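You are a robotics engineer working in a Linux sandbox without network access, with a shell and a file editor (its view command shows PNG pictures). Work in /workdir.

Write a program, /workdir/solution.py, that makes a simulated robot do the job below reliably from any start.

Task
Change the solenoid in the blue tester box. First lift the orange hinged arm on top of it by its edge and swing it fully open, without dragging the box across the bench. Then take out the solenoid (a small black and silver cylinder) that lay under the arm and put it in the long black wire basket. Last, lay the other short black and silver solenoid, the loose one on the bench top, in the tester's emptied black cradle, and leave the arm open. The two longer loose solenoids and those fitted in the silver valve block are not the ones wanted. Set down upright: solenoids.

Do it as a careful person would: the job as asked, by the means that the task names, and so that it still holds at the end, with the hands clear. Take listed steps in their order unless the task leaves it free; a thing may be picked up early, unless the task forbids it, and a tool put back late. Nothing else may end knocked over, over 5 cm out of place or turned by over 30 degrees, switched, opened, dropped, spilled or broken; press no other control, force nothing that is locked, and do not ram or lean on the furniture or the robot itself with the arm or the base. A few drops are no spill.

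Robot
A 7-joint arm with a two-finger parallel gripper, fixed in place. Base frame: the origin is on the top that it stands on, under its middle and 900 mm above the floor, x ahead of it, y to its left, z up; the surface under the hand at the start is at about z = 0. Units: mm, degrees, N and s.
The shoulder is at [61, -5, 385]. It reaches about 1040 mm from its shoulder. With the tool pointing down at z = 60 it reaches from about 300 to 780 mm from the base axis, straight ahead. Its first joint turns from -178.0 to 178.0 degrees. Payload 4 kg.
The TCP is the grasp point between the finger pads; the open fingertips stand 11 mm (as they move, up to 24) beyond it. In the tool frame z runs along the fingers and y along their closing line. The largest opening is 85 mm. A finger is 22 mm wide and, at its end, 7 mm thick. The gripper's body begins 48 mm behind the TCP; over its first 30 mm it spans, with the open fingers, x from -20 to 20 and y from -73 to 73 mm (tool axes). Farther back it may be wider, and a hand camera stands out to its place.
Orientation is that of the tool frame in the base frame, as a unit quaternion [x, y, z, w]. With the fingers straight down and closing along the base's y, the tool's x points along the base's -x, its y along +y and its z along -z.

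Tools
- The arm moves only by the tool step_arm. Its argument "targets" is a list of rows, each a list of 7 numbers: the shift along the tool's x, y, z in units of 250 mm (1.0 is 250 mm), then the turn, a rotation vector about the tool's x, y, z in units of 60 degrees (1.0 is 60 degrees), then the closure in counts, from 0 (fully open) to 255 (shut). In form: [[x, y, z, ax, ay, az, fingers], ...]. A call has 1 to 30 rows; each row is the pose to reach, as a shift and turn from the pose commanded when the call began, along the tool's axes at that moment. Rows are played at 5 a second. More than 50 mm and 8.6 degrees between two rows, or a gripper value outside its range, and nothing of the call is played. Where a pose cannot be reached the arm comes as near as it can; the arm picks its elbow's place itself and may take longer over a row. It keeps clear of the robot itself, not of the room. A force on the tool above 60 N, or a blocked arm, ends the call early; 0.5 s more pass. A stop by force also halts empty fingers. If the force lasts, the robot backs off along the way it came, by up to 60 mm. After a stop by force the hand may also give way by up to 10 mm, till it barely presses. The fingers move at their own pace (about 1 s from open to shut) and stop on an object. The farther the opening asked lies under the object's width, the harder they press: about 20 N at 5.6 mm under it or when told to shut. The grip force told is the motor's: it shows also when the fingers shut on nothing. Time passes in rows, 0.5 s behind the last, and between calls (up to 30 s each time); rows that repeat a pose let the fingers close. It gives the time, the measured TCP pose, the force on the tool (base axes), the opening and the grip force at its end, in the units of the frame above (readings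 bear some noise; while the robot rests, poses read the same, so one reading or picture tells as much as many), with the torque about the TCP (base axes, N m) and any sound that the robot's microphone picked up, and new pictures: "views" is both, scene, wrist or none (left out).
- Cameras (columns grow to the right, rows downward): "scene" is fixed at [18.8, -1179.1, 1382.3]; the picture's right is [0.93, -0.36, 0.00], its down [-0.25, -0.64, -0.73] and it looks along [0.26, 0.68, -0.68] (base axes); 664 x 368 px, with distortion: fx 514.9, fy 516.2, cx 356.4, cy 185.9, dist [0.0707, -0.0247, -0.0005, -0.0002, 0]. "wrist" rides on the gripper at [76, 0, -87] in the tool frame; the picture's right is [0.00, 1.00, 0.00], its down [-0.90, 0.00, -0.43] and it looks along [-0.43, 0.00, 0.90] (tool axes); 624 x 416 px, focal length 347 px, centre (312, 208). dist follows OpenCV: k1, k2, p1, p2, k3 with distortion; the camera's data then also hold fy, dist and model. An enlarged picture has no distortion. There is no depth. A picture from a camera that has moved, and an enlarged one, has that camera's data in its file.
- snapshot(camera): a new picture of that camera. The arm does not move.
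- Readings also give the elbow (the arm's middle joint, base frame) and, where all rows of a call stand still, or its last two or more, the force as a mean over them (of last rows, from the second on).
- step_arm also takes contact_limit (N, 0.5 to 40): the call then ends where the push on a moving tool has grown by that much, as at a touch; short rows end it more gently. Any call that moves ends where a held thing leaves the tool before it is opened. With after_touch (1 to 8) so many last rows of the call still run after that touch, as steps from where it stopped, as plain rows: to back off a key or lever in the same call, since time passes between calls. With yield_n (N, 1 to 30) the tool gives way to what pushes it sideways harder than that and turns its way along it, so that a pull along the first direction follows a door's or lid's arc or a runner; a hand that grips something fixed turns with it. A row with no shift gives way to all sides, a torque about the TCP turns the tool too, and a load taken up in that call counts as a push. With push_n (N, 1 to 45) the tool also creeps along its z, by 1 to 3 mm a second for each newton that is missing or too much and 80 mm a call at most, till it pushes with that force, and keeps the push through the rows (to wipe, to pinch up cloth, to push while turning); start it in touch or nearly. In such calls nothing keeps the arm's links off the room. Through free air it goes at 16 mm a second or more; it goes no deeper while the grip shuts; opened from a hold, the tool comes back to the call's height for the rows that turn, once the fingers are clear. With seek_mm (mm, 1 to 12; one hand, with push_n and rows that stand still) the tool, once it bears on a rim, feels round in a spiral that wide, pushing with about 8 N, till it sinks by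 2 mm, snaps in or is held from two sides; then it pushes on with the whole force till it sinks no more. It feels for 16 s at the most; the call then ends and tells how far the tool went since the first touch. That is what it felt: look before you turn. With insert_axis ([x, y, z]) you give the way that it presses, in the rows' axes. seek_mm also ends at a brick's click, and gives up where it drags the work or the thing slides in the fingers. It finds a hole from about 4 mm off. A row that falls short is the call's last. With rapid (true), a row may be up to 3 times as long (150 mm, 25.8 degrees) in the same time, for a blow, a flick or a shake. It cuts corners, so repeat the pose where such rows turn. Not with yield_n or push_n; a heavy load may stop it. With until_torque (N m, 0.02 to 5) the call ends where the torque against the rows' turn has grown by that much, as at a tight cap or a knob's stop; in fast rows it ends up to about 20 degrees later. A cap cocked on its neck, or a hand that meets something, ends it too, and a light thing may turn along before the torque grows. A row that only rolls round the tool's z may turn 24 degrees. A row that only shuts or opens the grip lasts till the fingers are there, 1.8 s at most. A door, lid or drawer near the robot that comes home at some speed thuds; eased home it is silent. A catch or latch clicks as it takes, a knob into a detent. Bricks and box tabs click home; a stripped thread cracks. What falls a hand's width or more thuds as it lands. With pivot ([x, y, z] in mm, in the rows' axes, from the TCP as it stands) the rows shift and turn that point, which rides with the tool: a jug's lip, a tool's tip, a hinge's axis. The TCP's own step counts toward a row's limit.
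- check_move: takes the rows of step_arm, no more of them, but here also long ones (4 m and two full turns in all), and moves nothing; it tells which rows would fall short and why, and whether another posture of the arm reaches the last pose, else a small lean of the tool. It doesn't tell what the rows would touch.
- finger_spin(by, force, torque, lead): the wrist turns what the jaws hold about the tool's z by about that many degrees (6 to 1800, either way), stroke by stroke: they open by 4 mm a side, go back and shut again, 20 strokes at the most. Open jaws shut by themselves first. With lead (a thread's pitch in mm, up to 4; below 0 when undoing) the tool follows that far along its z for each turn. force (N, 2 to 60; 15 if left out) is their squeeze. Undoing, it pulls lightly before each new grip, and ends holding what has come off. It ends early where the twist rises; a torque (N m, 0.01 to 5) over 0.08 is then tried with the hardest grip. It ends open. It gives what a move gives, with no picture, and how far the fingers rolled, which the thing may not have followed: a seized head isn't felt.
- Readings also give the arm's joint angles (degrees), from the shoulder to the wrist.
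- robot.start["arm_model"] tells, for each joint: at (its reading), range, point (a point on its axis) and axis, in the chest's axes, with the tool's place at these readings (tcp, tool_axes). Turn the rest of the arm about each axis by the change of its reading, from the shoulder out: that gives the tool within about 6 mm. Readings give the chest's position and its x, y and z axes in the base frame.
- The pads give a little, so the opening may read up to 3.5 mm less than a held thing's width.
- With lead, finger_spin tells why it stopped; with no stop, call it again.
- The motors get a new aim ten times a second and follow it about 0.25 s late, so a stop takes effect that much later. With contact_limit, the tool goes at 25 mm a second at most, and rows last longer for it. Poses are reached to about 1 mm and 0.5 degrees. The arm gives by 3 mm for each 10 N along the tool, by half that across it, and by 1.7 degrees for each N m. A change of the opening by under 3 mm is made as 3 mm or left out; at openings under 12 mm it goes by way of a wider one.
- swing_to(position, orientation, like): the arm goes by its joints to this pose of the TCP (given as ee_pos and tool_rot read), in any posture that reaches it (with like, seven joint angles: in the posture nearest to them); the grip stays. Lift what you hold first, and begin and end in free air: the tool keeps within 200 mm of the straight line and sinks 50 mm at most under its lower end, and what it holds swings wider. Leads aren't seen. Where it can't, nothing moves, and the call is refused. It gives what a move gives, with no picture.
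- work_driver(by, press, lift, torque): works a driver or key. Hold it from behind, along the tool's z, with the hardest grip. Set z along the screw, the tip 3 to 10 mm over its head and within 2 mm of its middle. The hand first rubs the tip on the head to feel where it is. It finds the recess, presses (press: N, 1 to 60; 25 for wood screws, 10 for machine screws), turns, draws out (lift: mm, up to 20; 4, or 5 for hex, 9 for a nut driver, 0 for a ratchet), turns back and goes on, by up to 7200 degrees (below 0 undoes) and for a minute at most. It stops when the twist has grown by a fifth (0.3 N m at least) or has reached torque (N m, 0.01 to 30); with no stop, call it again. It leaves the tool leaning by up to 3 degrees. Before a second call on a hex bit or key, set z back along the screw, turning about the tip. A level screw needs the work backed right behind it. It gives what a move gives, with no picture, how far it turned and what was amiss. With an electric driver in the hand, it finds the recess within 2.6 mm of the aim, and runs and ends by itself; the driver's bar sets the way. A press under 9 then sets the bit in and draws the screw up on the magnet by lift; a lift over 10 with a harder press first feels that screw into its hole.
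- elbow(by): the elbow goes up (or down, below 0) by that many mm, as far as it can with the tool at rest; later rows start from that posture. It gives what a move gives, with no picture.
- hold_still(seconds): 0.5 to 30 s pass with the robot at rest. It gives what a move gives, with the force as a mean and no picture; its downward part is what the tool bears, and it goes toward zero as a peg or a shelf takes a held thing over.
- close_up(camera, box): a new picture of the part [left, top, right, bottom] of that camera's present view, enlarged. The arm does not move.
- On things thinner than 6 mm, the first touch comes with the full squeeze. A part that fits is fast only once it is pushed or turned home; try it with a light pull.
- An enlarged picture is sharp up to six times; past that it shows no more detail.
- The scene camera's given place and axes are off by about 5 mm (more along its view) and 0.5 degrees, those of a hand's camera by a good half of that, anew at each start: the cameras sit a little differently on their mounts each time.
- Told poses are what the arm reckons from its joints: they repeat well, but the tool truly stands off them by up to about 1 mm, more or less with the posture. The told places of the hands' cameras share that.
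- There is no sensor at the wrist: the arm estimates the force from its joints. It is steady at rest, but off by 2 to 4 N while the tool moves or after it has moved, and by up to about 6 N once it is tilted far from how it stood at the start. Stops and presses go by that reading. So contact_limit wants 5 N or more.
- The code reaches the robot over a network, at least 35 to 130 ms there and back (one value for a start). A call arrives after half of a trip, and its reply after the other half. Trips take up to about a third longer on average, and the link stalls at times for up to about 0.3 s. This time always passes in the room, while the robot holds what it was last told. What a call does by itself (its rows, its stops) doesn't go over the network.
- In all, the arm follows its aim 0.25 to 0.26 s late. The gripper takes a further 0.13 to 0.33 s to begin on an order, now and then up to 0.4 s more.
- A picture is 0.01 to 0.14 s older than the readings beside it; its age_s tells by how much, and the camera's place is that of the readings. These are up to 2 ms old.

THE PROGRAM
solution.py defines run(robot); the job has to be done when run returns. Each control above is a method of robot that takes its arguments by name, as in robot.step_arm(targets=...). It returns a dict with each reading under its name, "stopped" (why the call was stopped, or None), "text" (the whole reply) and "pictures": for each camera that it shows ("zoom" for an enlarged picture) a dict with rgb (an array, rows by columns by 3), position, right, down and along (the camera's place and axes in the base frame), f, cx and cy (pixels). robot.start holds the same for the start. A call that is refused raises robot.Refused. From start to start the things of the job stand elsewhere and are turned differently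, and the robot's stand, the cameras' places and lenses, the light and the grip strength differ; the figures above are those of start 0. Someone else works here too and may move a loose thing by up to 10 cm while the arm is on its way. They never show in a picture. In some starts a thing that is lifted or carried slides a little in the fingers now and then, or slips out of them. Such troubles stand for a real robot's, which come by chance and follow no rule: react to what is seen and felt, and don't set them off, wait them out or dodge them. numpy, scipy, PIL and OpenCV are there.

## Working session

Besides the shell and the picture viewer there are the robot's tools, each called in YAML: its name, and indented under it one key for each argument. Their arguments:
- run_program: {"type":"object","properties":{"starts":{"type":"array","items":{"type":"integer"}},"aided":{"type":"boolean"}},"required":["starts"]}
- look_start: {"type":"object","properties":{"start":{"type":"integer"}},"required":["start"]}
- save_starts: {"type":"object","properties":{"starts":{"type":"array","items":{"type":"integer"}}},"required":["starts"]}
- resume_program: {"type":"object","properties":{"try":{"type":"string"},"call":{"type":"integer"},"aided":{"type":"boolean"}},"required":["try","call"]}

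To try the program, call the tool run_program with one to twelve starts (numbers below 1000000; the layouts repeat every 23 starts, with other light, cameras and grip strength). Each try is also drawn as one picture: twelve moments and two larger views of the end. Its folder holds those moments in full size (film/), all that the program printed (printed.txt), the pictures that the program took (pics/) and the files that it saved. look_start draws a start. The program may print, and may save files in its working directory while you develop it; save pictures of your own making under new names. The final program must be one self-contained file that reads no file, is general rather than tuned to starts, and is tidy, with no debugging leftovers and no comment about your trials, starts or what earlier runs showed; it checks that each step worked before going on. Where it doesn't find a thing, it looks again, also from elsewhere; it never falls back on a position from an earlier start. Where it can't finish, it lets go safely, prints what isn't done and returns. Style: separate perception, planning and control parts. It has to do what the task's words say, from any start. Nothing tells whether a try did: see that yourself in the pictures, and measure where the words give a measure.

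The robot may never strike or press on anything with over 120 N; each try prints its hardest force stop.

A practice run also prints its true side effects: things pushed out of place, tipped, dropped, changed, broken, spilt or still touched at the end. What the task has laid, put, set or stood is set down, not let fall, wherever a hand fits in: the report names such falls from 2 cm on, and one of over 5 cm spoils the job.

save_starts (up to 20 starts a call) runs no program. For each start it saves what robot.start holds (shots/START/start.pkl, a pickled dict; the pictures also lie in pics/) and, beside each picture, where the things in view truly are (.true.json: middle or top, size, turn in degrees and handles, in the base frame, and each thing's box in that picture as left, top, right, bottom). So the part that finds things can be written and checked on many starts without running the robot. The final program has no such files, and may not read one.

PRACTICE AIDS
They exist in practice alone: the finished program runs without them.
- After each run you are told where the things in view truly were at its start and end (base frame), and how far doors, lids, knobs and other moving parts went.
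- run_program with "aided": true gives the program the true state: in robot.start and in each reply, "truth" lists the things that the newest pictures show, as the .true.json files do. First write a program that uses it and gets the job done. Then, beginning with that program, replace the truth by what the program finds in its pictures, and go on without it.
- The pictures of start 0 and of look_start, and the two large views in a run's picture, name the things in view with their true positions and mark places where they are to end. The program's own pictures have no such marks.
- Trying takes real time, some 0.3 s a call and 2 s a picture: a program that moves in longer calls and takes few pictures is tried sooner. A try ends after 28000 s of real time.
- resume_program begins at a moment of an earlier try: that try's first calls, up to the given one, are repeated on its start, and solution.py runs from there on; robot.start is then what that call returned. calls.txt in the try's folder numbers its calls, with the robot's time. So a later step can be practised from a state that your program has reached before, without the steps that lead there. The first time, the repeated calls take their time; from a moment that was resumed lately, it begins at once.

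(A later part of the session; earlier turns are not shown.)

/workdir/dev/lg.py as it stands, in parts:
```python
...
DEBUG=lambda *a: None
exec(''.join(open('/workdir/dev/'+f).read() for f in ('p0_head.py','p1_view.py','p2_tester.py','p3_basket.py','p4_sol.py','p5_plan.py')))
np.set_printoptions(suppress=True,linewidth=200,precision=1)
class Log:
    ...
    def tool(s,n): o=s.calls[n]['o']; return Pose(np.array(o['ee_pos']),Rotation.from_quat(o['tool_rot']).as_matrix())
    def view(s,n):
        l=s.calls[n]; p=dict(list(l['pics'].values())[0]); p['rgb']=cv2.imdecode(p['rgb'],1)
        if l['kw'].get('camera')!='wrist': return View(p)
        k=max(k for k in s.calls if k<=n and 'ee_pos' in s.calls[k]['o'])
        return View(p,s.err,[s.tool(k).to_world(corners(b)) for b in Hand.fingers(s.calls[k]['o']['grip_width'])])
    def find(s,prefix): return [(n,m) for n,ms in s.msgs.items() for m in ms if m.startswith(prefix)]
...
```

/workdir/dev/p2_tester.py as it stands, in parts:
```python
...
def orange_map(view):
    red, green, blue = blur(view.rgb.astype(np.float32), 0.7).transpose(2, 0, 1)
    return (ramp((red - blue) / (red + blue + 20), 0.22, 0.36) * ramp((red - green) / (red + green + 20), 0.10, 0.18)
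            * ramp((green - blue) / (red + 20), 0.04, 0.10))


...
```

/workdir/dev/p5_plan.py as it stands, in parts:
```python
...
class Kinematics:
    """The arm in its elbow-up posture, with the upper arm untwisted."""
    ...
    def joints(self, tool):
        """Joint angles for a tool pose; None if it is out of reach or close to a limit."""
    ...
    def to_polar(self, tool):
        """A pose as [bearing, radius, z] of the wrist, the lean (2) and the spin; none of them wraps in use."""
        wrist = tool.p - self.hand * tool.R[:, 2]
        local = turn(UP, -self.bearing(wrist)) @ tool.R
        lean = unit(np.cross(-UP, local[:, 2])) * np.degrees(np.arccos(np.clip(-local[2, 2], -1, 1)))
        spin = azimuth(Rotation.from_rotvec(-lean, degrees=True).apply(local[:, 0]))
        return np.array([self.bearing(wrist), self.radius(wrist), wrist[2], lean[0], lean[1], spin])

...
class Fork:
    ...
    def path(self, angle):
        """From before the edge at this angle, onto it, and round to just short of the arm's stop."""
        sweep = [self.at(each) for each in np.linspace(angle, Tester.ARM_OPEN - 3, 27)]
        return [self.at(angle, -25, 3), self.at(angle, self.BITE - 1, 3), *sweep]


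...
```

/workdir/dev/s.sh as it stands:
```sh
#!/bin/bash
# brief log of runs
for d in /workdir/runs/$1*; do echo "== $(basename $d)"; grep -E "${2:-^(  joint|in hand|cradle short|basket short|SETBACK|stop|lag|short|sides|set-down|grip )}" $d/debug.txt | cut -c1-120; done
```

run_program:
  starts: [0,10,6,11,14,16,18,19]
  aided: true

```text
start 0: the program ran to its end; ended at 164 s after 86 calls; force stops 0; side effects: none; picture: runs/017_start0/film.png
truly, at the start (base frame, mm): probe arm middle [455.0, 215.0, 115.0], turned to 0.1 degrees (shut -9.0, open 106.0); spare solenoid middle [444.0, 192.0, 94.0], turned -45.0 degrees; mesh basket top [802.0, -19.0, 5.0], turned 173.0 degrees; lock-up solenoid middle [335.0, -179.0, 16.0], turned -96.0 degrees; tester cradle top [438.0, 198.0, 79.0], turned -45.0 degrees; solenoid tester middle [438.0, 198.0, 60.0], turned -45.0 degrees; solenoid tester plug middle [617.0, 434.0, 200.0], turned -45.0 degrees; bath lid middle [205.0, 502.0, 205.0], turned -45.0 degrees; ultrasonic bath plug middle [419.0, 632.0, 270.0], turned -45.0 degrees
truly, at the end (base frame, mm): probe arm middle [494.0, 254.0, 152.0], turned to 106.0 degrees (shut -9.0, open 106.0); spare solenoid middle [754.0, -44.0, 19.0], turned -5.0 degrees; mesh basket top [802.0, -19.0, 5.0], turned 173.0 degrees; lock-up solenoid middle [438.0, 198.0, 95.0], turned -45.0 degrees; tester cradle top [438.0, 198.0, 79.0], turned -45.0 degrees; solenoid tester middle [438.0, 198.0, 60.0], turned -45.0 degrees; tester on key middle [410.0, 113.0, 35.0], slid to -0.0 (shut 0.0, open 2.0); test key middle [438.0, 84.0, 35.0], slid to -0.0 (shut 0.0, open 2.0); solenoid tester plug middle [617.0, 434.0, 200.0], turned -45.0 degrees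; solenoid tester cord middle [558.0, 370.0, 38.0]; servo cover middle [269.0, 57.0, 6.0], turned -45.0 degrees; steel parts dish middle [368.0, -28.0, 21.0], turned -45.0 degrees; bath heat key middle [209.0, 365.0, 45.0], slid to -0.0 (shut 0.0, open 2.0); funnel middle [170.0, 156.0, 63.0], turned -45.0 degrees; bath lid middle [205.0, 502.0, 205.0], turned -45.0 degrees; ultrasonic bath plug middle [419.0, 632.0, 270.0], turned -45.0 degrees
truly, parts that move: probe arm turns from -9 (shut) to 106 (open) degrees: 0.1 at the start, 0.1 to 106 on the way, 106 at the end; tester on key slides from 0 (shut) to 2 (open) mm: -0 at the start, -0 to -0 on the way, -0 at the end; test key slides from 0 (shut) to 2 (open) mm: -0 at the start, -0 to -0 on the way, -0 at the end; pliers handle turns from 0 (shut) to 24 (open) degrees: -0 at the start, -0 to -0 on the way, -0 at the end; bath heat key slides from 0 (shut) to 2 (open) mm: -0 at the start, -0 to -0 on the way, -0 at the end
Done: the old solenoid is in the basket, the new one in the cradle, and the orange arm is open.

start 10: the program ran to its end; ended at 490 s after 248 calls; force stops 1, the hardest at 60 N; side effects: spare solenoid was dropped, not set down; picture: runs/017_start10/film.png
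truly, at the start (base frame, mm): probe arm middle [491.0, 109.0, 115.0], turned to 0.1 degrees (shut -9.0, open 106.0); spare solenoid middle [480.0, 86.0, 94.0], turned -45.0 degrees; lock-up solenoid middle [187.0, -361.0, 16.0], turned 38.0 degrees; tester cradle top [474.0, 92.0, 79.0], turned -45.0 degrees; solenoid tester middle [474.0, 92.0, 60.0], turned -45.0 degrees; test key middle [473.0, -22.0, 35.0], slid to -0.0 (shut 0.0, open 2.0); tester on key middle [445.0, 7.0, 35.0], slid to -0.0 (shut 0.0, open 2.0); steel parts dish middle [403.0, -134.0, 21.0], turned -45.0 degrees
truly, at the end (base frame, mm): probe arm middle [529.0, 147.0, 152.0], turned to 106.0 degrees (shut -9.0, open 106.0); spare solenoid middle [756.0, -21.0, 19.0], turned -50.0 degrees; lock-up solenoid middle [474.0, 92.0, 95.0], turned -45.0 degrees; tester cradle top [474.0, 92.0, 79.0], turned -45.0 degrees; solenoid tester middle [474.0, 92.0, 60.0], turned -45.0 degrees; tester on key middle [445.0, 7.0, 35.0], slid to -0.0 (shut 0.0, open 2.0); test key middle [473.0, -22.0, 35.0], slid to -0.0 (shut 0.0, open 2.0); solenoid tester plug middle [653.0, 328.0, 200.0], turned -45.0 degrees; solenoid tester cord middle [593.0, 264.0, 38.0]; servo cover middle [304.0, -49.0, 6.0], turned -45.0 degrees; steel parts dish middle [403.0, -134.0, 21.0], turned -45.0 degrees; bath heat key middle [245.0, 259.0, 45.0], slid to -0.0 (shut 0.0, open 2.0); funnel middle [205.0, 50.0, 63.0], turned -45.0 degrees; bath lid middle [240.0, 396.0, 205.0], turned -45.0 degrees; ultrasonic bath plug middle [455.0, 526.0, 270.0], turned -45.0 degrees
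truly, parts that move: probe arm turns from -9 (shut) to 106 (open) degrees: 0.1 at the start, 0.1 to 106 on the way, 106 at the end; test key slides from 0 (shut) to 2 (open) mm: -0 at the start, -0 to -0 on the way, -0 at the end; tester on key slides from 0 (shut) to 2 (open) mm: -0 at the start, -0 to -0 on the way, -0 at the end; bath heat key slides from 0 (shut) to 2 (open) mm: -0 at the start, -0 to -0 on the way, -0 at the end
Trying again: the solenoid slipped out of the fingers.
Trying again: the solenoid slipped out of the fingers.
Trying again: the solenoid slipped out of the fingers.
Trying again: the solenoid slipped out of the fingers.
Trying again: the hand met something.
Trying again: the new solenoid is no longer where it was.
Not done: set the old solenoid down upright (it fell into the basket, out of the hand's reach).

start 6: the program ran to its end; ended at 464 s after 239 calls; force stops 0; side effects: none; picture: runs/017_start6/film.png
truly, at the start (base frame, mm): probe arm middle [562.0, 38.0, 115.0], turned to 0.1 degrees (shut -9.0, open 106.0); spare solenoid middle [550.0, 15.0, 94.0], turned -45.0 degrees; lock-up solenoid middle [321.0, -246.0, 16.0], turned -54.0 degrees; tester cradle top [544.0, 21.0, 79.0], turned -45.0 degrees; solenoid tester middle [544.0, 21.0, 60.0], turned -45.0 degrees; steel parts dish middle [474.0, -205.0, 21.0], turned -45.0 degrees; test key middle [544.0, -92.0, 35.0], slid to -0.0 (shut 0.0, open 2.0); tester on key middle [516.0, -64.0, 35.0], slid to -0.0 (shut 0.0, open 2.0); servo cover middle [375.0, -120.0, 6.0], turned -45.0 degrees
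truly, at the end (base frame, mm): probe arm middle [600.0, 77.0, 152.0], turned to 106.0 degrees (shut -9.0, open 106.0); spare solenoid middle [914.0, -109.0, 19.0], turned -80.0 degrees; lock-up solenoid middle [545.0, 22.0, 95.0], turned -46.0 degrees; tester cradle top [544.0, 21.0, 79.0], turned -45.0 degrees; solenoid tester middle [544.0, 21.0, 60.0], turned -45.0 degrees; solenoid tester plug middle [723.0, 257.0, 200.0], turned -45.0 degrees; tester on key middle [516.0, -64.0, 35.0], slid to -0.0 (shut 0.0, open 2.0); test key middle [544.0, -92.0, 35.0], slid to -0.0 (shut 0.0, open 2.0); solenoid tester cord middle [664.0, 193.0, 38.0]; ultrasonic bath plug middle [525.0, 455.0, 270.0], turned -45.0 degrees; steel parts dish middle [474.0, -205.0, 21.0], turned -45.0 degrees; servo cover middle [375.0, -120.0, 6.0], turned -45.0 degrees; bath lid middle [311.0, 325.0, 205.0], turned -45.0 degrees
truly, parts that move: probe arm turns from -9 (shut) to 106 (open) degrees: 0.1 at the start, 0.1 to 106 on the way, 106 at the end; test key slides from 0 (shut) to 2 (open) mm: -0 at the start, -0 to -0 on the way, -0 at the end; tester on key slides from 0 (shut) to 2 (open) mm: -0 at the start, -0 to -0 on the way, -0 at the end
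Trying again: the orange arm is no longer where it was.
Trying again: the orange arm is no longer where it was.
Trying again: the orange arm is no longer where it was.
Trying again: the orange arm is no longer where it was.
Trying again: the orange arm is no longer where it was.
Trying again: the orange arm is no longer where it was.
Trying again: the orange arm is no longer where it was.
Trying again: the orange arm is no longer where it was.
Trying again: the orange arm is no longer where it was.
Trying again: the orange arm is no longer where it was.
Trying again: the orange arm is no longer where it was.
Trying again: the orange arm is no longer where it was.
Trying again: the orange arm is no longer where it was.
Trying again: the orange arm is no longer where it was.
Trying again: the orange arm is no longer where it was.
Trying again: the orange arm is no longer where it was.
Trying again: the orange arm is no longer where it was.
Trying again: the orange arm is no longer where it was.
Trying again: the orange arm is no longer where it was.
Trying again: the orange arm is no longer where it was.
Trying again: the orange arm is no longer where it was.
Stopped, because the orange arm is no longer where it was.
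Not done: leave the orange arm open.

start 11: the program ran to its end; ended at 168 s after 87 calls; force stops 0; side effects: none; picture: runs/017_start11/film.png
truly, at the start (base frame, mm): probe arm middle [526.0, 74.0, 115.0], turned to 0.1 degrees (shut -9.0, open 106.0); spare solenoid middle [515.0, 51.0, 94.0], turned -45.0 degrees; lock-up solenoid middle [346.0, -534.0, 16.0], turned -33.0 degrees; tester cradle top [509.0, 57.0, 79.0], turned -45.0 degrees; solenoid tester middle [509.0, 57.0, 60.0], turned -45.0 degrees; steel parts dish middle [438.0, -170.0, 21.0], turned -45.0 degrees
truly, at the end (base frame, mm): probe arm middle [564.0, 112.0, 152.0], turned to 106.0 degrees (shut -9.0, open 106.0); spare solenoid middle [836.0, 26.0, 20.0], turned -62.0 degrees; mesh basket top [880.0, -60.0, 5.0], turned -61.0 degrees; lock-up solenoid middle [509.0, 57.0, 95.0], turned -45.0 degrees; tester cradle top [509.0, 57.0, 79.0], turned -45.0 degrees; solenoid tester middle [509.0, 57.0, 60.0], turned -45.0 degrees; tester on key middle [480.0, -29.0, 35.0], slid to -0.0 (shut 0.0, open 2.0); test key middle [509.0, -57.0, 35.0], slid to -0.0 (shut 0.0, open 2.0); solenoid tester plug middle [688.0, 292.0, 200.0], turned -45.0 degrees; solenoid tester cord middle [628.0, 229.0, 38.0]; servo cover middle [339.0, -85.0, 6.0], turned -45.0 degrees; steel parts dish middle [438.0, -170.0, 21.0], turned -45.0 degrees; bath heat key middle [280.0, 224.0, 45.0], slid to -0.0 (shut 0.0, open 2.0); funnel middle [240.0, 14.0, 63.0], turned -45.0 degrees; bath lid middle [276.0, 361.0, 205.0], turned -45.0 degrees; ultrasonic bath plug middle [490.0, 490.0, 270.0], turned -45.0 degrees
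truly, parts that move: probe arm turns from -9 (shut) to 106 (open) degrees: 0.1 at the start, 0.1 to 106 on the way, 106 at the end; tester on key slides from 0 (shut) to 2 (open) mm: -0 at the start, -0 to -0 on the way, -0 at the end; test key slides from 0 (shut) to 2 (open) mm: -0 at the start, -0 to -0 on the way, -0 at the end; pliers handle turns from 0 (shut) to 24 (open) degrees: -0 at the start, -0 to -0 on the way, -0 at the end; bath heat key slides from 0 (shut) to 2 (open) mm: -0 at the start, -0 to -0 on the way, -0 at the end
Done: the old solenoid is in the basket, the new one in the cradle, and the orange arm is open.

start 14: the program ran to its end; ended at 169 s after 88 calls; force stops 0; side effects: none; picture: runs/017_start14/film.png
truly, at the start (base frame, mm): probe arm middle [526.0, 74.0, 115.0], turned to 0.1 degrees (shut -9.0, open 106.0); spare solenoid middle [515.0, 51.0, 94.0], turned -45.0 degrees; mesh basket top [875.0, -109.0, 5.0], turned 104.0 degrees; lock-up solenoid middle [421.0, -365.0, 16.0], turned 90.0 degrees; tester cradle top [509.0, 57.0, 79.0], turned -45.0 degrees; solenoid tester middle [509.0, 57.0, 60.0], turned -45.0 degrees; steel parts dish middle [438.0, -170.0, 21.0], turned -45.0 degrees
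truly, at the end (base frame, mm): probe arm middle [564.0, 112.0, 152.0], turned to 106.0 degrees (shut -9.0, open 106.0); spare solenoid middle [878.0, -42.0, 19.0], turned -78.0 degrees; mesh basket top [875.0, -109.0, 5.0], turned 104.0 degrees; lock-up solenoid middle [508.0, 56.0, 95.0], turned -45.0 degrees; tester cradle top [509.0, 57.0, 79.0], turned -45.0 degrees; solenoid tester middle [509.0, 57.0, 60.0], turned -45.0 degrees; tester on key middle [480.0, -29.0, 35.0], slid to -0.0 (shut 0.0, open 2.0); test key middle [509.0, -57.0, 35.0], slid to -0.0 (shut 0.0, open 2.0); solenoid tester plug middle [688.0, 292.0, 200.0], turned -45.0 degrees; solenoid tester cord middle [628.0, 229.0, 38.0]; servo cover middle [339.0, -85.0, 6.0], turned -45.0 degrees; steel parts dish middle [438.0, -170.0, 21.0], turned -45.0 degrees; bath heat key middle [280.0, 224.0, 45.0], slid to -0.0 (shut 0.0, open 2.0); funnel middle [240.0, 14.0, 63.0], turned -45.0 degrees; bath lid middle [276.0, 361.0, 205.0], turned -45.0 degrees
truly, parts that move: probe arm turns from -9 (shut) to 106 (open) degrees: 0.1 at the start, 0.1 to 106 on the way, 106 at the end; test key slides from 0 (shut) to 2 (open) mm: -0 at the start, -0 to -0 on the way, -0 at the end; tester on key slides from 0 (shut) to 2 (open) mm: -0 at the start, -0 to -0 on the way, -0 at the end; pliers handle turns from 0 (shut) to 24 (open) degrees: -0 at the start, -0 to -0 on the way, -0 at the end; bath heat key slides from 0 (shut) to 2 (open) mm: -0 at the start, -0 to -0 on the way, -0 at the end
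Done: the old solenoid is in the basket, the new one in the cradle, and the orange arm is open.

start 16: the program ran to its end; ended at 158 s after 82 calls; force stops 0; side effects: none; picture: runs/017_start16/film.png
truly, at the start (base frame, mm): probe arm middle [456.0, 144.0, 115.0], turned to 0.1 degrees (shut -9.0, open 106.0); spare solenoid middle [444.0, 121.0, 94.0], turned -45.0 degrees; mesh basket top [898.0, -28.0, 5.0], turned -46.0 degrees; lock-up solenoid middle [269.0, -396.0, 16.0], turned -16.0 degrees; tester cradle top [438.0, 127.0, 79.0], turned -45.0 degrees; solenoid tester middle [438.0, 127.0, 60.0], turned -45.0 degrees; bath lid middle [205.0, 431.0, 205.0], turned -45.0 degrees; solenoid tester plug middle [617.0, 363.0, 200.0], turned -45.0 degrees; ultrasonic bath middle [205.0, 431.0, 93.0], turned -45.0 degrees; ultrasonic bath cord middle [376.0, 544.0, 68.0]; solenoid tester cord middle [558.0, 299.0, 38.0]; funnel middle [170.0, 85.0, 63.0], turned -45.0 degrees
truly, at the end (base frame, mm): probe arm middle [494.0, 183.0, 152.0], turned to 106.0 degrees (shut -9.0, open 106.0); spare solenoid middle [827.0, 54.0, 19.0], turned -47.0 degrees; mesh basket top [898.0, -28.0, 5.0], turned -46.0 degrees; lock-up solenoid middle [438.0, 129.0, 95.0], turned -45.0 degrees; tester cradle top [438.0, 127.0, 79.0], turned -45.0 degrees; solenoid tester middle [438.0, 127.0, 60.0], turned -45.0 degrees; tester on key middle [410.0, 42.0, 35.0], slid to -0.0 (shut 0.0, open 2.0); test key middle [438.0, 14.0, 35.0], slid to -0.0 (shut 0.0, open 2.0); solenoid tester plug middle [617.0, 363.0, 200.0], turned -45.0 degrees; solenoid tester cord middle [558.0, 299.0, 38.0]; servo cover middle [269.0, -14.0, 6.0], turned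 -45.0 degrees; steel parts dish middle [368.0, -99.0, 21.0], turned -45.0 degrees; bath heat key middle [209.0, 294.0, 45.0], slid to -0.0 (shut 0.0, open 2.0); funnel middle [170.0, 85.0, 63.0], turned -45.0 degrees; bath lid middle [205.0, 431.0, 205.0], turned -45.0 degrees; ultrasonic bath plug middle [419.0, 561.0, 270.0], turned -45.0 degrees
truly, parts that move: probe arm turns from -9 (shut) to 106 (open) degrees: 0.1 at the start, 0.1 to 106 on the way, 106 at the end; tester on key slides from 0 (shut) to 2 (open) mm: -0 at the start, -0 to -0 on the way, -0 at the end; test key slides from 0 (shut) to 2 (open) mm: -0 at the start, -0 to -0 on the way, -0 at the end; pliers handle turns from 0 (shut) to 24 (open) degrees: -0 at the start, -0 to -0 on the way, -0 at the end; bath heat key slides from 0 (shut) to 2 (open) mm: -0 at the start, -0 to -0 on the way, -0 at the end
Done: the old solenoid is in the basket, the new one in the cradle, and the orange arm is open.

start 18: the program ran to its end; ended at 181 s after 95 calls; force stops 0; side effects: none; picture: runs/017_start18/film.png
truly, at the start (base frame, mm): probe arm middle [562.0, 38.0, 115.0], turned to 0.1 degrees (shut -9.0, open 106.0); spare solenoid middle [550.0, 15.0, 94.0], turned -45.0 degrees; mesh basket top [956.0, -143.0, 5.0], turned -35.0 degrees; lock-up solenoid middle [298.0, -355.0, 16.0], turned -119.0 degrees; tester cradle top [544.0, 21.0, 79.0], turned -45.0 degrees; solenoid tester middle [544.0, 21.0, 60.0], turned -45.0 degrees; tester on key middle [516.0, -64.0, 35.0], slid to -0.0 (shut 0.0, open 2.0); test key middle [544.0, -92.0, 35.0], slid to -0.0 (shut 0.0, open 2.0); bath lid middle [311.0, 325.0, 205.0], turned -45.0 degrees; solenoid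 tester plug middle [723.0, 257.0, 200.0], turned -45.0 degrees; funnel middle [276.0, -21.0, 63.0], turned -45.0 degrees
truly, at the end (base frame, mm): probe arm middle [600.0, 77.0, 152.0], turned to 106.0 degrees (shut -9.0, open 106.0); spare solenoid middle [900.0, -72.0, 19.0], turned -39.0 degrees; lock-up solenoid middle [543.0, 20.0, 95.0], turned 136.0 degrees; tester cradle top [544.0, 21.0, 79.0], turned -45.0 degrees; solenoid tester middle [544.0, 21.0, 60.0], turned -45.0 degrees; tester on key middle [516.0, -64.0, 35.0], slid to -0.0 (shut 0.0, open 2.0); test key middle [544.0, -92.0, 35.0], slid to -0.0 (shut 0.0, open 2.0); solenoid tester plug middle [723.0, 257.0, 200.0], turned -45.0 degrees; solenoid tester cord middle [664.0, 193.0, 38.0]; servo cover middle [375.0, -120.0, 6.0], turned -45.0 degrees; steel parts dish middle [474.0, -205.0, 21.0], turned -45.0 degrees; bath heat key middle [316.0, 188.0, 45.0], slid to -0.0 (shut 0.0, open 2.0); funnel middle [276.0, -21.0, 63.0], turned -45.0 degrees; bath lid middle [311.0, 325.0, 205.0], turned -45.0 degrees; ultrasonic bath plug middle [525.0, 455.0, 270.0], turned -45.0 degrees
truly, parts that move: probe arm turns from -9 (shut) to 106 (open) degrees: 0.1 at the start, 0.1 to 106 on the way, 106 at the end; tester on key slides from 0 (shut) to 2 (open) mm: -0 at the start, -0 to -0 on the way, -0 at the end; test key slides from 0 (shut) to 2 (open) mm: -0 at the start, -0 to -0 on the way, -0 at the end; bath heat key slides from 0 (shut) to 2 (open) mm: -0 at the start, -0 to -0 on the way, -0 at the end
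Trying again: the solenoid slipped out of the fingers.
Done: the old solenoid is in the basket, the new one in the cradle, and the orange arm is open.

start 19: the program ran to its end; ended at 175 s after 94 calls; force stops 0; side effects: none; picture: runs/017_start19/film.png
truly, at the start (base frame, mm): probe arm middle [562.0, 109.0, 115.0], turned to 0.1 degrees (shut -9.0, open 106.0); spare solenoid middle [550.0, 86.0, 94.0], turned -45.0 degrees; mesh basket top [871.0, -94.0, 5.0], turned -83.0 degrees; lock-up solenoid middle [433.0, -320.0, 16.0], turned 41.0 degrees; tester cradle top [544.0, 92.0, 79.0], turned -45.0 degrees; solenoid tester middle [544.0, 92.0, 60.0], turned -45.0 degrees; steel parts dish middle [474.0, -134.0, 21.0], turned -45.0 degrees; test key middle [544.0, -22.0, 35.0], slid to -0.0 (shut 0.0, open 2.0); tester on key middle [516.0, 7.0, 35.0], slid to -0.0 (shut 0.0, open 2.0); servo cover middle [375.0, -49.0, 6.0], turned -45.0 degrees
truly, at the end (base frame, mm): probe arm middle [600.0, 147.0, 152.0], turned to 106.0 degrees (shut -9.0, open 106.0); spare solenoid middle [878.0, 2.0, 19.0], turned -74.0 degrees; lock-up solenoid middle [543.0, 91.0, 95.0], turned -45.0 degrees; tester cradle top [544.0, 92.0, 79.0], turned -45.0 degrees; solenoid tester middle [544.0, 92.0, 60.0], turned -45.0 degrees; tester on key middle [516.0, 7.0, 35.0], slid to -0.0 (shut 0.0, open 2.0); test key middle [544.0, -22.0, 35.0], slid to -0.0 (shut 0.0, open 2.0); solenoid tester plug middle [723.0, 328.0, 200.0], turned -45.0 degrees; solenoid tester cord middle [664.0, 264.0, 38.0]; servo cover middle [375.0, -49.0, 6.0], turned -45.0 degrees; steel parts dish middle [474.0, -134.0, 21.0], turned -45.0 degrees; bath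 heat key middle [315.0, 259.0, 45.0], slid to -0.0 (shut 0.0, open 2.0); funnel middle [276.0, 50.0, 63.0], turned -45.0 degrees; bath lid middle [311.0, 396.0, 205.0], turned -45.0 degrees
truly, parts that move: probe arm turns from -9 (shut) to 106 (open) degrees: 0.1 at the start, 0.1 to 106 on the way, 106 at the end; test key slides from 0 (shut) to 2 (open) mm: -0 at the start, -0 to -0 on the way, -0 at the end; tester on key slides from 0 (shut) to 2 (open) mm: -0 at the start, -0 to -0 on the way, -0 at the end; bath heat key slides from 0 (shut) to 2 (open) mm: -0 at the start, -0 to -0 on the way, -0 at the end
Trying again: the new solenoid is no longer where it was.
Done: the old solenoid is in the basket, the new one in the cradle, and the orange arm is open.
```

```bash
cd /workdir; grep -v "^  #\|^kinds" runs/017_start10/debug.txt | cut -c1-135 | head -120; dev/s.sh 017_start6 '^(arm|refit|tester)' | head -12
```

```text
   truth spare [480.0 86.0 94.0] -45.0 tilt 0 [79.0 110.0]
   truth lock- [187.0 -361.0 16.0] 38.0 tilt 0 [0.0 31.0]
tester [474.0 91.1] -44.7 [-0.1 0.1 -9.1 -0.1 0.2 0.0] 0.09
refit [-1.1 0.2] 0.30 0.33
arm 2.00 0.94
arm beside 2.00 0.88
refit [-0.8 0.0] -0.30 0.71
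arm 108.0 0.84
basket fit [852.1 -85.2 0.0] 129.6 1.32 0.90
fit wrist old 35 [481.2 83.4 91.4] -44.8 0.09 -0.07 54.2
set-down 51.3 [-95.6 -13.4 -3.6 -0.1 -1.6] 6.67 7.05
set-down 51.3 [-97.8 -15.3 -0.3 -1.0 -2.6] 2.92 3.71
confirm [481.4 83.5 91.5] -45.0 0.02 0.92 57.5
  joint [481.3 83.4 91.5] -44.8 0.10 0.15 55.3
grip 50.7 33.2
   truth spare [480.0 86.0 145.0] -45.0 tilt 0 [130.0 161.0]
   truth spare [423.0 146.0 91.0] 134.0 tilt 173 [72.0 109.0]
stop stopped in row 4: the held thing left the tool; the commande [505.5 81.3 249.1] [-1.2 1.3 -2.2]
SETBACK the solenoid slipped out of the fingers
fit wrist old 35 [503.6 60.2 97.8] -46.0 -3.48 -142.3 17.8
fit wrist old 50 [487.0 42.1 99.1] -46.7 -10.9 172.8 22.0
fit wrist old 50 [445.3 117.1 99.2] 139.4 -9.56 -155.1 29.9
fit wrist old 50 [487.1 42.2 99.1] -46.9 -11.0 173.2 23.2
fit wrist old 50 [487.2 188.5 95.0] -42.4 10.7 -167.4 22.5
fit wrist old 50 [570.4 105.5 95.0] 133.1 10.2 166.4 21.6
fit wrist old 50 [419.8 22.6 19.9] 134.2 2.62 162.8 14.6
fit wrist old 50 [421.3 148.0 91.2] 135.0 -8.71 -35.1 34.6
fit wrist old 50 [609.6 25.3 19.4] -127.4 18.6 -174.2 17.9
fit wrist old 50 [612.8 127.2 20.1] 131.1 8.65 162.3 21.3
fit wrist old 50 [520.0 251.2 16.6] -121.7 12.1 -127.6 28.5
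fit wrist old 50 [619.4 35.1 19.5] -128.4 16.5 -174.9 18.4
fit wrist old 35 [421.3 147.9 91.4] 135.4 -9.17 -35.3 36.6
sides 2 [421.8 146.2 94.6] 134.5 -7.91 -178.9 33.1
grasp 500.1 51.3 [22.0 -14.1 39.1]
confirm [422.0 146.0 93.9] 134.4 -8.83 -168.5 40.6
  joint [421.8 146.2 94.5] 134.5 -8.04 -179.0 34.1
   truth spare [424.0 144.0 91.0] 135.0 tilt 173 [72.0 109.0]
grip 50.7 31.7
stop stopped in row 7: the held thing left the tool; the commande [420.6 138.0 158.1] [0.5 1.7 -2.6]
SETBACK the solenoid slipped out of the fingers
fit wrist old 35 [443.3 113.8 95.7] 138.6 -10.0 -103.5 36.5
sides 2 [442.4 112.3 102.6] 137.5 -2.45 -152.3 19.3
fit wrist old 50 [422.3 146.0 91.1] 136.6 -8.75 -35.6 37.8
fit wrist old 35 [422.3 145.9 91.3] 136.5 -8.77 -35.6 36.9
sides 2 [422.8 144.4 94.3] 135.9 -7.71 -179.3 34.5
grasp 501.7 51.3 [22.3 -13.5 41.2]
confirm [422.9 144.2 94.3] 136.0 -8.82 -169.0 40.2
  joint [422.8 144.3 94.3] 135.9 -7.83 -179.5 35.6
   truth spare [426.0 142.0 91.0] 135.0 tilt 173 [72.0 109.0]
grip 50.7 31.7
   truth spare [424.0 143.0 140.0] 136.0 tilt 173 [122.0 159.0]
   truth spare [461.0 115.0 233.0] 0.00 tilt 119 [204.0 261.0]
   truth spare [476.0 93.0 181.0] -44.0 tilt 106 [165.0 197.0]
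   truth spare [476.0 93.0 183.0] -44.0 tilt 106 [167.0 199.0]
refit [0.2 0.2] 0.00 0.57
in hand [1.1 -0.3 3.9] [-17.5 3.3 0.9] 38.8 rolled 40.9 40.6
   truth spare [472.0 92.0 143.0] -41.0 tilt 108 [126.0 160.0]
   truth spare [472.0 91.0 115.0] -41.0 tilt 108 [98.0 131.0]
   truth spare [474.0 92.0 94.0] -41.0 tilt 108 [77.0 111.0]
cradle short 2.43 -125.0 [2.1 2.7 3.1]
   truth spare [474.0 92.0 91.0] -45.0 tilt 105 [75.0 106.0]
fit wrist old 35 [473.5 87.4 92.7] -45.1 -2.03 -107.8 51.9
sides 2 [473.5 87.3 92.3] -45.8 -1.81 -104.6 43.4
grasp 256.3 51.3 [-6.2 8.1 -153.0]
confirm [473.9 87.5 91.6] -45.6 -3.92 -106.3 46.1
  joint [473.5 87.1 92.8] -46.3 -3.39 -107.5 43.5
   truth spare [475.0 91.0 90.0] -46.0 tilt 105 [75.0 106.0]
grip 51.1 34.7
   truth spare [476.0 90.0 91.0] -45.0 tilt 101 [76.0 105.0]
stop stopped in row 7: the held thing left the tool; the commande [472.3 90.8 155.9] [1.7 0.2 -3.2]
SETBACK the solenoid slipped out of the fingers
fit wrist old 35 [475.7 84.7 92.2] -45.5 -2.11 -71.3 52.2
sides 2 [475.4 84.2 93.9] -45.4 -1.89 -110.7 43.0
grasp 283.2 51.3 [-6.4 7.9 -152.1]
confirm [475.9 84.6 92.6] -45.2 -3.64 -104.7 48.2
  joint [475.8 84.4 92.8] -46.1 -3.54 -104.7 43.7
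grip 51.1 35.3
   truth spare [476.0 89.0 140.0] -45.0 tilt 102 [125.0 154.0]
   truth spare [477.0 94.0 185.0] -43.0 tilt 46 [165.0 204.0]
   truth spare [478.0 95.0 186.0] -43.0 tilt 46 [167.0 206.0]
refit [-0.0 -0.8] 0.00 0.58
in hand [0.4 2.0 1.5] [5.5 -0.6 0.7] 40.8 rolled 5.28 40.9
   truth spare [476.0 93.0 142.0] -44.0 tilt 46 [123.0 161.0]
   truth spare [477.0 94.0 114.0] -44.0 tilt 47 [95.0 134.0]
   truth spare [477.0 95.0 94.0] -44.0 tilt 46 [74.0 113.0]
cradle short 2.61 -55.0 [1.1 0.7 3.7]
   truth spare [478.0 96.0 93.0] -45.0 tilt 53 [75.0 112.0]
fit wrist old 35 [478.3 91.0 92.2] -45.3 -2.03 -52.2 54.6
sides 2 [478.4 91.1 92.1] -44.8 -0.95 -52.9 48.7
grasp 46.1 51.3 [-5.6 8.3 -151.7]
confirm [478.7 91.0 90.7] -45.5 -2.99 -53.9 58.4
  joint [478.3 91.0 92.0] -44.9 -1.06 -53.5 50.1
grip 51.1 34.7
   truth spare [478.0 96.0 144.0] -45.0 tilt 53 [125.0 163.0]
   truth spare [477.0 92.0 188.0] -45.0 tilt 3 [172.0 205.0]
   truth spare [476.0 94.0 189.0] -44.0 tilt 3 [173.0 205.0]
refit [0.2 -0.6] 0.00 0.59
in hand [0.3 3.2 -1.6] [-3.0 -0.0 0.8] 53.5 rolled 2.97 53.9
   truth spare [473.0 91.0 147.0] -46.0 tilt 0 [131.0 162.0]
   truth spare [474.0 91.0 117.0] -46.0 tilt 1 [102.0 133.0]
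   truth spare [474.0 91.0 95.0] -45.0 tilt 1 [79.0 110.0]
cradle short 0.80 0.00 [1.4 0.2 0.1]
fit wrist old 35 [476.2 89.0 91.5] -45.4 -0.90 0.10 59.9
set-down 51.3 [-95.6 -13.4 -3.6 -0.1 -1.6] 6.67 7.05
set-down 51.3 [-97.8 -15.3 -0.3 -1.0 -2.6] 2.92 3.71
confirm [476.3 89.2 90.6] -44.2 -0.18 -0.03 55.0
  joint [476.2 89.0 91.2] -45.4 -0.79 0.11 56.8
grip 50.7 33.2
   truth spare [475.0 91.0 145.0] -46.0 tilt 0 [129.0 160.0]
   truth spare [756.0 -20.0 20.0] -50.0 tilt 30 [-1.0 41.0]
stop stopped in row 15: the held thing left the tool; the command [764.5 -1.7 200.2] [-1.0 1.3 -2.2]
SETBACK the solenoid slipped out of the fingers
SETBACK the hand met something
short [838.4 -60.1 277.4] [824.1 -109.6 301.1] [-18.7 72.6 -79.2 34.7 -101.8 -79.6 175.6] [-1.3 1.9 -2.6]
lag [838.3 -59.8 292.6] [838.4 -60.1 300.0] [-17.8 75.3 -94.3 32.7 -87.6 -85.9 176.1] [-0.1 0.9 -3.4]
fit wrist old 35 [759.5 -23.5 17.0] -49.6 -0.98 29.3 41.9
sides 2 [759.4 -23.2 15.5] -49.7 -0.80 28.9 28.1
grasp inf None None
fit scene new 24 [180.6 -350.1 12.4] 38.1 -0.82 0.55 53.2
fit wrist new 35 [189.3 -359.3 11.5] 37.6 0.33 0.14 56.7
== 017_start6
tester [543.8 21.1] -45.0 [3.3 0.8 6.5 -0.1 0.3 0.0] 0.12
refit [-0.8 -0.8] -0.60 0.37
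arm -1.00 0.94
arm beside 2.00 0.89
refit [-0.4 -0.4] 0.00 0.74
arm 76.0 0.57
arm beside 106.0 0.94
refit [-0.4 -0.4] 0.00 0.73
arm 81.0 0.67
arm beside 106.0 0.91
refit [-0.4 -0.4] -0.30 0.74
```

```bash
cd /workdir; cat > dev/calls.py <<'E'
from lg import *
L=Log(sys.argv[1]); a,b=map(int,sys.argv[2:4])
for n in range(a,b+1):
    c=L.calls.get(n)
    if c is None: break
    o=c['o']
    if 'ee_pos' in o: print(n,c['name'],len(c['kw'].get('targets',[])),np.array(o['ee_pos']),np.array(o['joint angles']).round(),o['grip_width'],np.array(o['force']),(o['stopped'] or '')[:200], o['text'][:0])
    else: print(n,c['name'],c['kw'].get('camera'))
    for m in L.msgs.get(n,[]):
        if not m.startswith('  #'): print('      ',m[:110])
E
python - <<'E'
import sys; sys.path.insert(0,'/workdir/dev')
from lg import *
L=Log('017_start10'); print(L.find('stop')[-1][0], L.find('SETBACK'))
L=Log('017_start6'); print(L.find('arm ')[:6])
E
```

```text
189 [(38, 'SETBACK the solenoid slipped out of the fingers'), (67, 'SETBACK the solenoid slipped out of the fingers'), (123, 'SETBACK the solenoid slipped out of the fingers'), (189, 'SETBACK the solenoid slipped out of the fingers'), (194, 'SETBACK the hand met something'), (216, 'SETBACK the new solenoid is no longer where it was')]
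[(11, 'arm -1.00 0.94'), (15, 'arm beside 2.00 0.89'), (23, 'arm 76.0 0.57'), (26, 'arm beside 106.0 0.94'), (30, 'arm 81.0 0.67'), (34, 'arm beside 106.0 0.91')]
```

```bash
cd /workdir; python dev/calls.py 017_start10 185 206; python dev/lg.py 2 1 017_start6:23,26,30 017_start10:201
```

```text
185 step_arm 2 [474.7  91.5 157.7] [ -20.   51.  -54.  107. -127.  -54.  -16.] 65.2 [ 1.  -0.4 -2.6]  
186 step_arm 13 [474.1  91.5 106.8] [ -17.   55.  -49.  108. -121.  -49.  -21.] 65.2 [ 1.7  1.2 -1.4]  
187 step_arm 8 [474.4  91.2 107.1] [ -17.   55.  -49.  108. -121.  -49.  -21.] 50.7 [ 1.4  1.5 -2.6]  
       grip 50.7 33.2
188 step_arm 7 [475.   91.5 157.4] [ -20.   51.  -54.  106. -128.  -55.  -16.] 50.7 [ 2.6  1.1 -4.8]  
          truth spare [475.0 91.0 145.0] -46.0 tilt 0 [129.0 160.0]
189 step_arm 16 [764.5  -1.7 200.2] [  -6.   75.  -51.   21. -129.  -93.   29.] 41.2 [-1.   1.3 -2.2] stopped in row 15: the held thing left the tool; the commanded pose is now the measured one 
          truth spare [756.0 -20.0 20.0] -50.0 tilt 30 [-1.0 41.0]
       stop stopped in row 15: the held thing left the tool; the command [764.5 -1.7 200.2] [-1.0 1.3 -2.2]
       SETBACK the solenoid slipped out of the fingers
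190 step_arm 3 [761.9  -1.5 249.6] [  -3.   73.  -51.   14. -129.  -99.   33.] 41.2 [-0.4  0.3 -1.3]  
191 step_arm 4 [761.9  -1.5 249.7] [  -3.   73.  -51.   14. -129.  -99.   33.] 84.7 [-0.4  0.3 -1.3]  
192 step_arm 21 [809.  -80.5 284.3] [ -18.   78. -113.   20.  -82.  -96.  175.] 84.7 [ 1.3  1.1 -2.4]  
193 step_arm 2 [807.1 -79.9 299.5] [ -18.   77. -113.   18.  -83.  -96.  176.] 84.7 [ 0.8  0.4 -2.2]  
194 swing_to 0 [861.3  34.6 308.1] [  -4.   59.  -42.   55. -103.  -60.  103.] 84.7 [-1.  -0.1 -1.3] the force on the tool passed its limit at 60 N (the readings are from after the stop); the commanded pose is now the measured one 
       SETBACK the hand met something
195 step_arm 2 [861.3  33.6 305.9] [  -3.   60.  -42.   53. -103.  -61.  104.] 84.7 [-1.   0.  -1.4]  
196 step_arm 13 [838.4 -60.1 277.4] [ -19.   73.  -79.   35. -102.  -80.  176.] 84.7 [-1.3  1.9 -2.6]  
       short [838.4 -60.1 277.4] [824.1 -109.6 301.1] [-18.7 72.6 -79.2 34.7 -101.8 -79.6 175.6] [-1.3 1.9 -2.6]
197 step_arm 2 [838.3 -59.8 292.6] [-18.  75. -94.  33. -88. -86. 176.] 84.7 [-0.1  0.9 -3.4]  
       lag [838.3 -59.8 292.6] [838.4 -60.1 300.0] [-17.8 75.3 -94.3 32.7 -87.6 -85.9 176.1] [-0.1 0.9 -3.4]
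198 step_arm 2 [836.7 -60.8 299.2] [-18.  75. -94.  32. -88. -86. 176.] 84.7 [ 0.7  1.  -2.5]  
199 swing_to 0 [ 824.6 -109.4  300.8] [-16.  66.  -0.  18. -18.  83.  55.] 84.7 [ 0.8  1.3 -0.9]  
200 step_arm 2 [ 823.2 -109.5  301.5] [-15.  66.  -0.  18. -18.  83.  55.] 84.7 [ 0.3  0.7 -2.2]  
201 close_up wrist
       fit wrist old 35 [759.5 -23.5 17.0] -49.6 -0.98 29.3 41.9
202 step_arm 9 [776.1  11.9 174.5] [ 2. 73.  6. 22. -6. 85. 66.] 84.7 [ 1.   0.  -1.6]  
203 step_arm 2 [775.8  12.9 175.3] [ 2. 73.  6. 21. -6. 86. 65.] 84.7 [ 2.3 -0.2 -2.4]  
204 close_up wrist
205 step_arm 21 [744.1 -27.3 251.2] [  2.  62.  19.  33. -17.  87. -55.] 84.7 [ 0.8  0.1 -1.8]  
206 step_arm 14 [729.6 -48.9 174.5] [   6.   64.   32.   47.  -30.   75. -122.] 84.7 [ 1.4  1.1 -2.2]  
```

View /workdir/m.png

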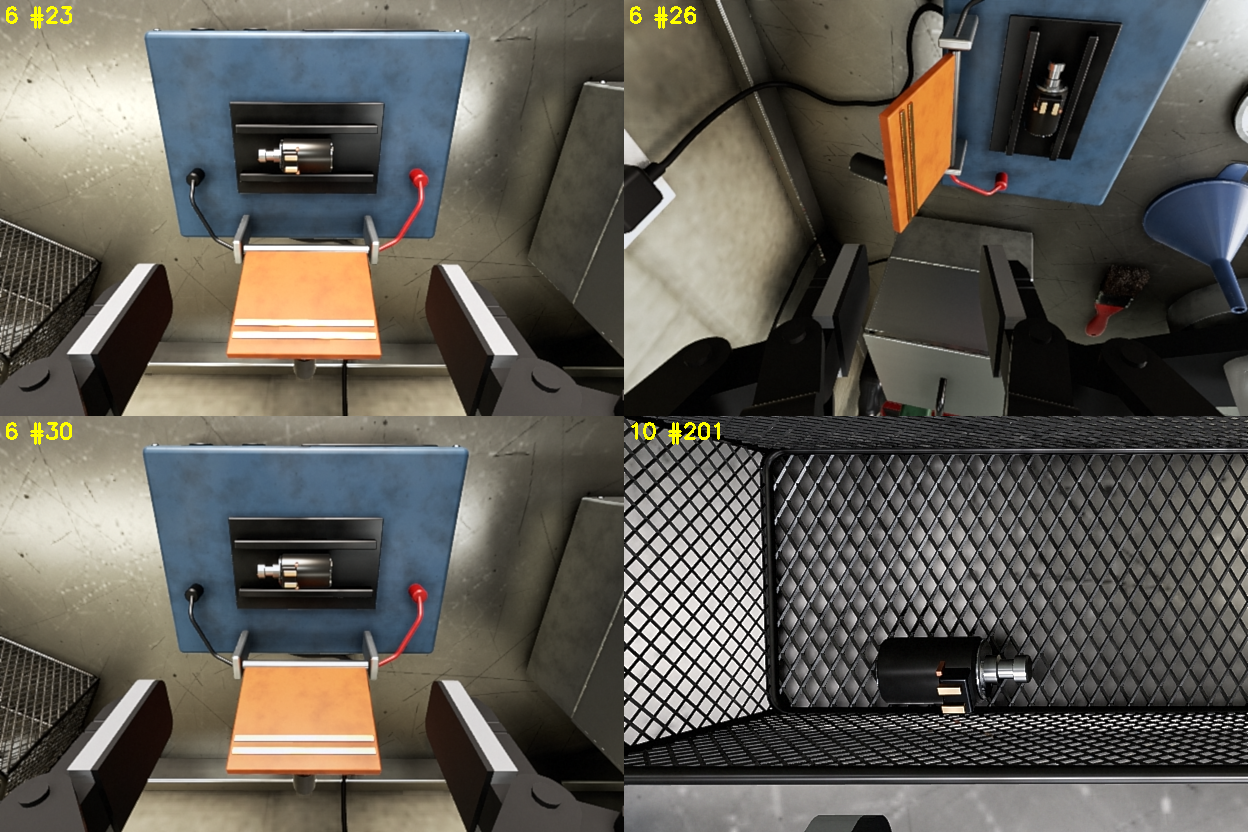

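```bash
cd /workdir; python - <<'E'
import sys; sys.path.insert(0,'/workdir/dev')
from lg import *
L=Log('017_start10'); K=Kinematics(L.calls[0]['o']|{}) ; last=None
for n,c in L.calls.items():
    o=c['o']
    if 'joint angles' in o and n<190:
        j=np.array(o['joint angles'])
        if last is None or abs(j[2]-last[2])>12 or abs(j[4]-last[4])>25: print(n,c['name'],np.array(o['ee_pos']),j.round(),K.to_polar(L.tool(n))[3:].round(), K.joints(L.tool(n)) is not None and K.joints(L.tool(n)).round()); last=j
print(L.calls[0]['o']['arm_model'].get('range'))
L=Log('017_start6'); v=L.view(23)
print(v.rgb[255:350:12,300], orange_map(v)[255:350:6,300])
E
```

```text
0 start [457.4 -48.5 432.1] [120. -44.  79.  89.  43.  98. 142.] [   0.   -0. -173.] False
2 swing_to [508.  123.4 360. ] [16. 23.  1. 86. -1. 71.  1.] [ 0. -0.  0.] [15. 23.  0. 86. -0. 71.  0.]
4 step_arm [494.4  71.8 225.7] [ -2.  31. -16. 102.  12.  48.  74.] [-0.  0. 85.] [  9.  30.   0. 103.   0.  47.  85.]
6 step_arm [472.2 105.9 336.6] [15. 20.  1. 96. -0. 64.  0.] [-0. -0. -0.] [14. 20.  0. 96.  0. 64. -0.]
8 step_arm [474.1 147.6 225.5] [ 32.  31.  18. 103. -12.  48. -74.] [  0.   0. -85.] [ 20.  30.   0. 103.  -0.  48. -85.]
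10 step_arm [474.2  91.4 250.4] [  38.   29.   37.  105.  -22.   53. -126.] [   0.   -0. -147.] [  12.   26.    0.  104.   -0.   49. -147.]
13 step_arm [484.7  46.1 198.1] [-22.  39.  -4. 110. -45.  50.  14.] [ 36.   8. -20.] [-19.  39.   0. 110. -47.  52.  16.]
18 step_arm [571.5 135.6 200.9] [ 12.  53.  12.  66. -23.  80. -40.] [ 15.  17. -51.] [  6.  53.   0.  66. -15.  79. -46.]
21 step_arm [473.8  91.6 250.4] [  41.   30.   41.  105.  -24.   54. -123.] [   0.    0. -147.] [  12.   26.    0.  104.   -0.   50. -147.]
24 step_arm [740.  -47.8 292.8] [ -9.  51.   1.  50. -12.  72.  18.] [11. -8. 15.] [ -9.  51.   0.  50. -11.  72.  18.]
28 step_arm [536.4  76.4 259.9] [ 27.  32.  31.  95. -23.  57. -90.] [   3.   -2. -109.] [   7.   30.    0.   94.   -3.   53. -107.]
58 step_arm [431.9 157.2 250.1] [ 28.  24.   7. 108.  -4.  48. -19.] [ -0.  -0. -23.] [ 23.  24.   0. 108.   0.  48. -23.]
62 step_arm [420.8 137.7 158.9] [-24.  38. -37. 134. -24.  -1.  63.] [ 22. -14.  39.] [  4.  32.   0. 135. -94.  22. 130.]
70 step_arm [462.8  99.2 245. ] [ 28.  25.  23. 110. -19.  46. -95.] [   4.   -3. -112.] [  11.   24.    0.  109.   -6.   44. -108.]
75 step_arm [452.8 124.2 250.1] [ 17.  25.  -0. 106.   0.  49. -15.] [  0.   0. -15.] [ 17.  25.   0. 106.  -0.  49. -15.]
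79 step_arm [471.2 102.7 250.3] [ 30.  27.  23. 105. -13.  51. -88.] [   0.    0. -101.] [  14.   26.    0.  104.   -0.   50. -101.]
80 step_arm [474.   91.1 249.7] [  37.   29.   35.  106.  -21.   52. -126.] [   0.   -0. -147.] [  12.   26.    0.  105.   -0.   49. -147.]
86 step_arm [432.9 155.3 250. ] [ 24.  24.   1. 108.  -1.  48. -20.] [  0.  -0. -21.] [ 23.  24.   0. 108.  -0.  48. -21.]
90 step_arm [421.4 136.6 158.2] [-24.  38. -37. 134. -21.  -1.  62.] [ 22. -14.  41.] [  3.  32.   0. 134. -92.  22. 131.]
96 step_arm [452.9 103.6 247. ] [ -48.   32.  -48.  137. -102.   13.   28.] [ 38. -19. -69.] [-13.  23.   0. 138. -94.  37.  19.]
97 step_arm [465.3  82.3 192.9] [ -42.   45.  -31.  142. -133.   33.   22.] [  45.  -21. -115.] [ -19.   40.    0.  143. -117.   50.    3.]
106 step_arm [462.7  79.1 250.3] [ -62.   42.  -59.  137. -117.    8.    1.] [  44.  -17. -112.] [-20.  26.   0. 138. -95.  43. -23.]
110 step_arm [489.4 103.3 250.8] [ -29.   64.  -90.  100. -116.  -86.  118.] [ 0. -0. -6.] [ 13.  28.   0. 101.  -0.  51.  -6.]
113 step_arm [464.4  76.5 250.2] [ -33.   48.  -75.  105. -129.  -69.   32.] [  -0.   -0. -100.] [  11.   25.    0.  107.    0.   49. -100.]
114 step_arm [453.4  68.8 202.3] [ -29.   44.  -59.  111. -133.  -54.   -9.] [   0.    0. -145.] [  10.   28.    0.  112.   -1.   40. -144.]
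121 step_arm [472.8  90.7 105.9] [ -12.   57.  -47.  102. -126.  -58.  -19.] [  -6.    8. -153.] [  17.   46.    0.  103.   10.   40. -161.]
126 step_arm [474.   91.3 250.4] [ -26.   41.  -62.  103. -138.  -62.   -6.] [  -0.   -0. -148.] [  13.   26.    0.  104.    0.   50. -148.]
128 step_arm [491.1 100.8 249.9] [ -30.   64.  -90.  100. -116.  -85.  118.] [ 0. -0. -5.] [ 13.  28.   0. 101.  -0.  51.  -5.]
132 step_arm [466.1  73.5 249.4] [ -33.   48.  -74.  105. -130.  -68.   32.] [   0.   -0. -100.] [  10.   25.    0.  107.   -0.   48. -100.]
133 step_arm [456.2  66.1 202.7] [ -28.   44.  -59.  110. -133.  -54.   -9.] [   0.    0. -145.] [   9.   29.    0.  112.   -0.   40. -145.]
142 step_arm [466.5  84.  192.7] [ -39.   41.  -30.  141. -132.   28.   16.] [  40.  -22. -118.] [ -16.   36.    0.  141. -117.   45.   -3.]
151 step_arm [467.   83.4 249.8] [ -54.   36.  -51.  138. -122.   14.    0.] [  40.  -21. -118.] [ -17.   25.    0.  139. -101.   40.  -23.]
155 step_arm [492.9 106.7 249.7] [ -28.   62.  -88.   99. -117.  -84.  119.] [ 0.  0. -6.] [ 14.  28.   0. 100.  -0.  52.  -6.]
158 step_arm [469.3  80.5 250.5] [ -31.   47.  -72.  104. -131.  -68.   33.] [  -0.    0. -101.] [  11.   25.    0.  106.    0.   49. -102.]
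159 step_arm [457.8  72.1 202.2] [ -27.   43.  -58.  110. -134.  -54.   -9.] [   0.   -0. -145.] [  10.   29.    0.  111.   -0.   40. -145.]
169 step_arm [469.2  84.5 195.4] [ -37.   39.  -32.  139. -132.   24.   12.] [  37.  -22. -121.] [ -14.   34.    0.  140. -114.   40.   -9.]
174 step_arm [465.7  83.  126.1] [ -30.   54.  -18.  141. -139.   42.   28.] [  40.  -23. -119.] [ -16.   51.    0.  142. -129.   53.   14.]
178 step_arm [464.7  83.5 250. ] [ -50.   32.  -45.  139. -119.   18.   -4.] [  40.  -22. -119.] [ -16.   24.    0.  140. -103.   40.  -21.]
180 step_arm [474.6  91.2 249.7] [ -27.   43.  -65.  103. -136.  -63.   -8.] [   0.    0. -147.] [  12.   26.    0.  104.   -0.   50. -147.]
186 step_arm [474.1  91.5 106.8] [ -17.   55.  -49.  108. -121.  -49.  -21.] [  -2.    1. -149.] [  14.   43.    0.  110.    4.   29. -153.]
[[-175.0, 175.0], [-126.0, 126.0], [-175.0, 175.0], [2.0, 145.0], [-175.0, 175.0], [-117.0, 117.0], [-175.0, 175.0]]
[[254 175 101]
 [255 181 105]
 [255 176 107]
 [255 186 116]
 [254 190 123]
 [254 194 131]
 [247 190 151]
 [221 160 122]] [0.9 0.8 0.8 0.7 0.9 0.6 0.6 0.5 0.4 0.2 0.2 0.  0.  0.  0.2 0.1]
```

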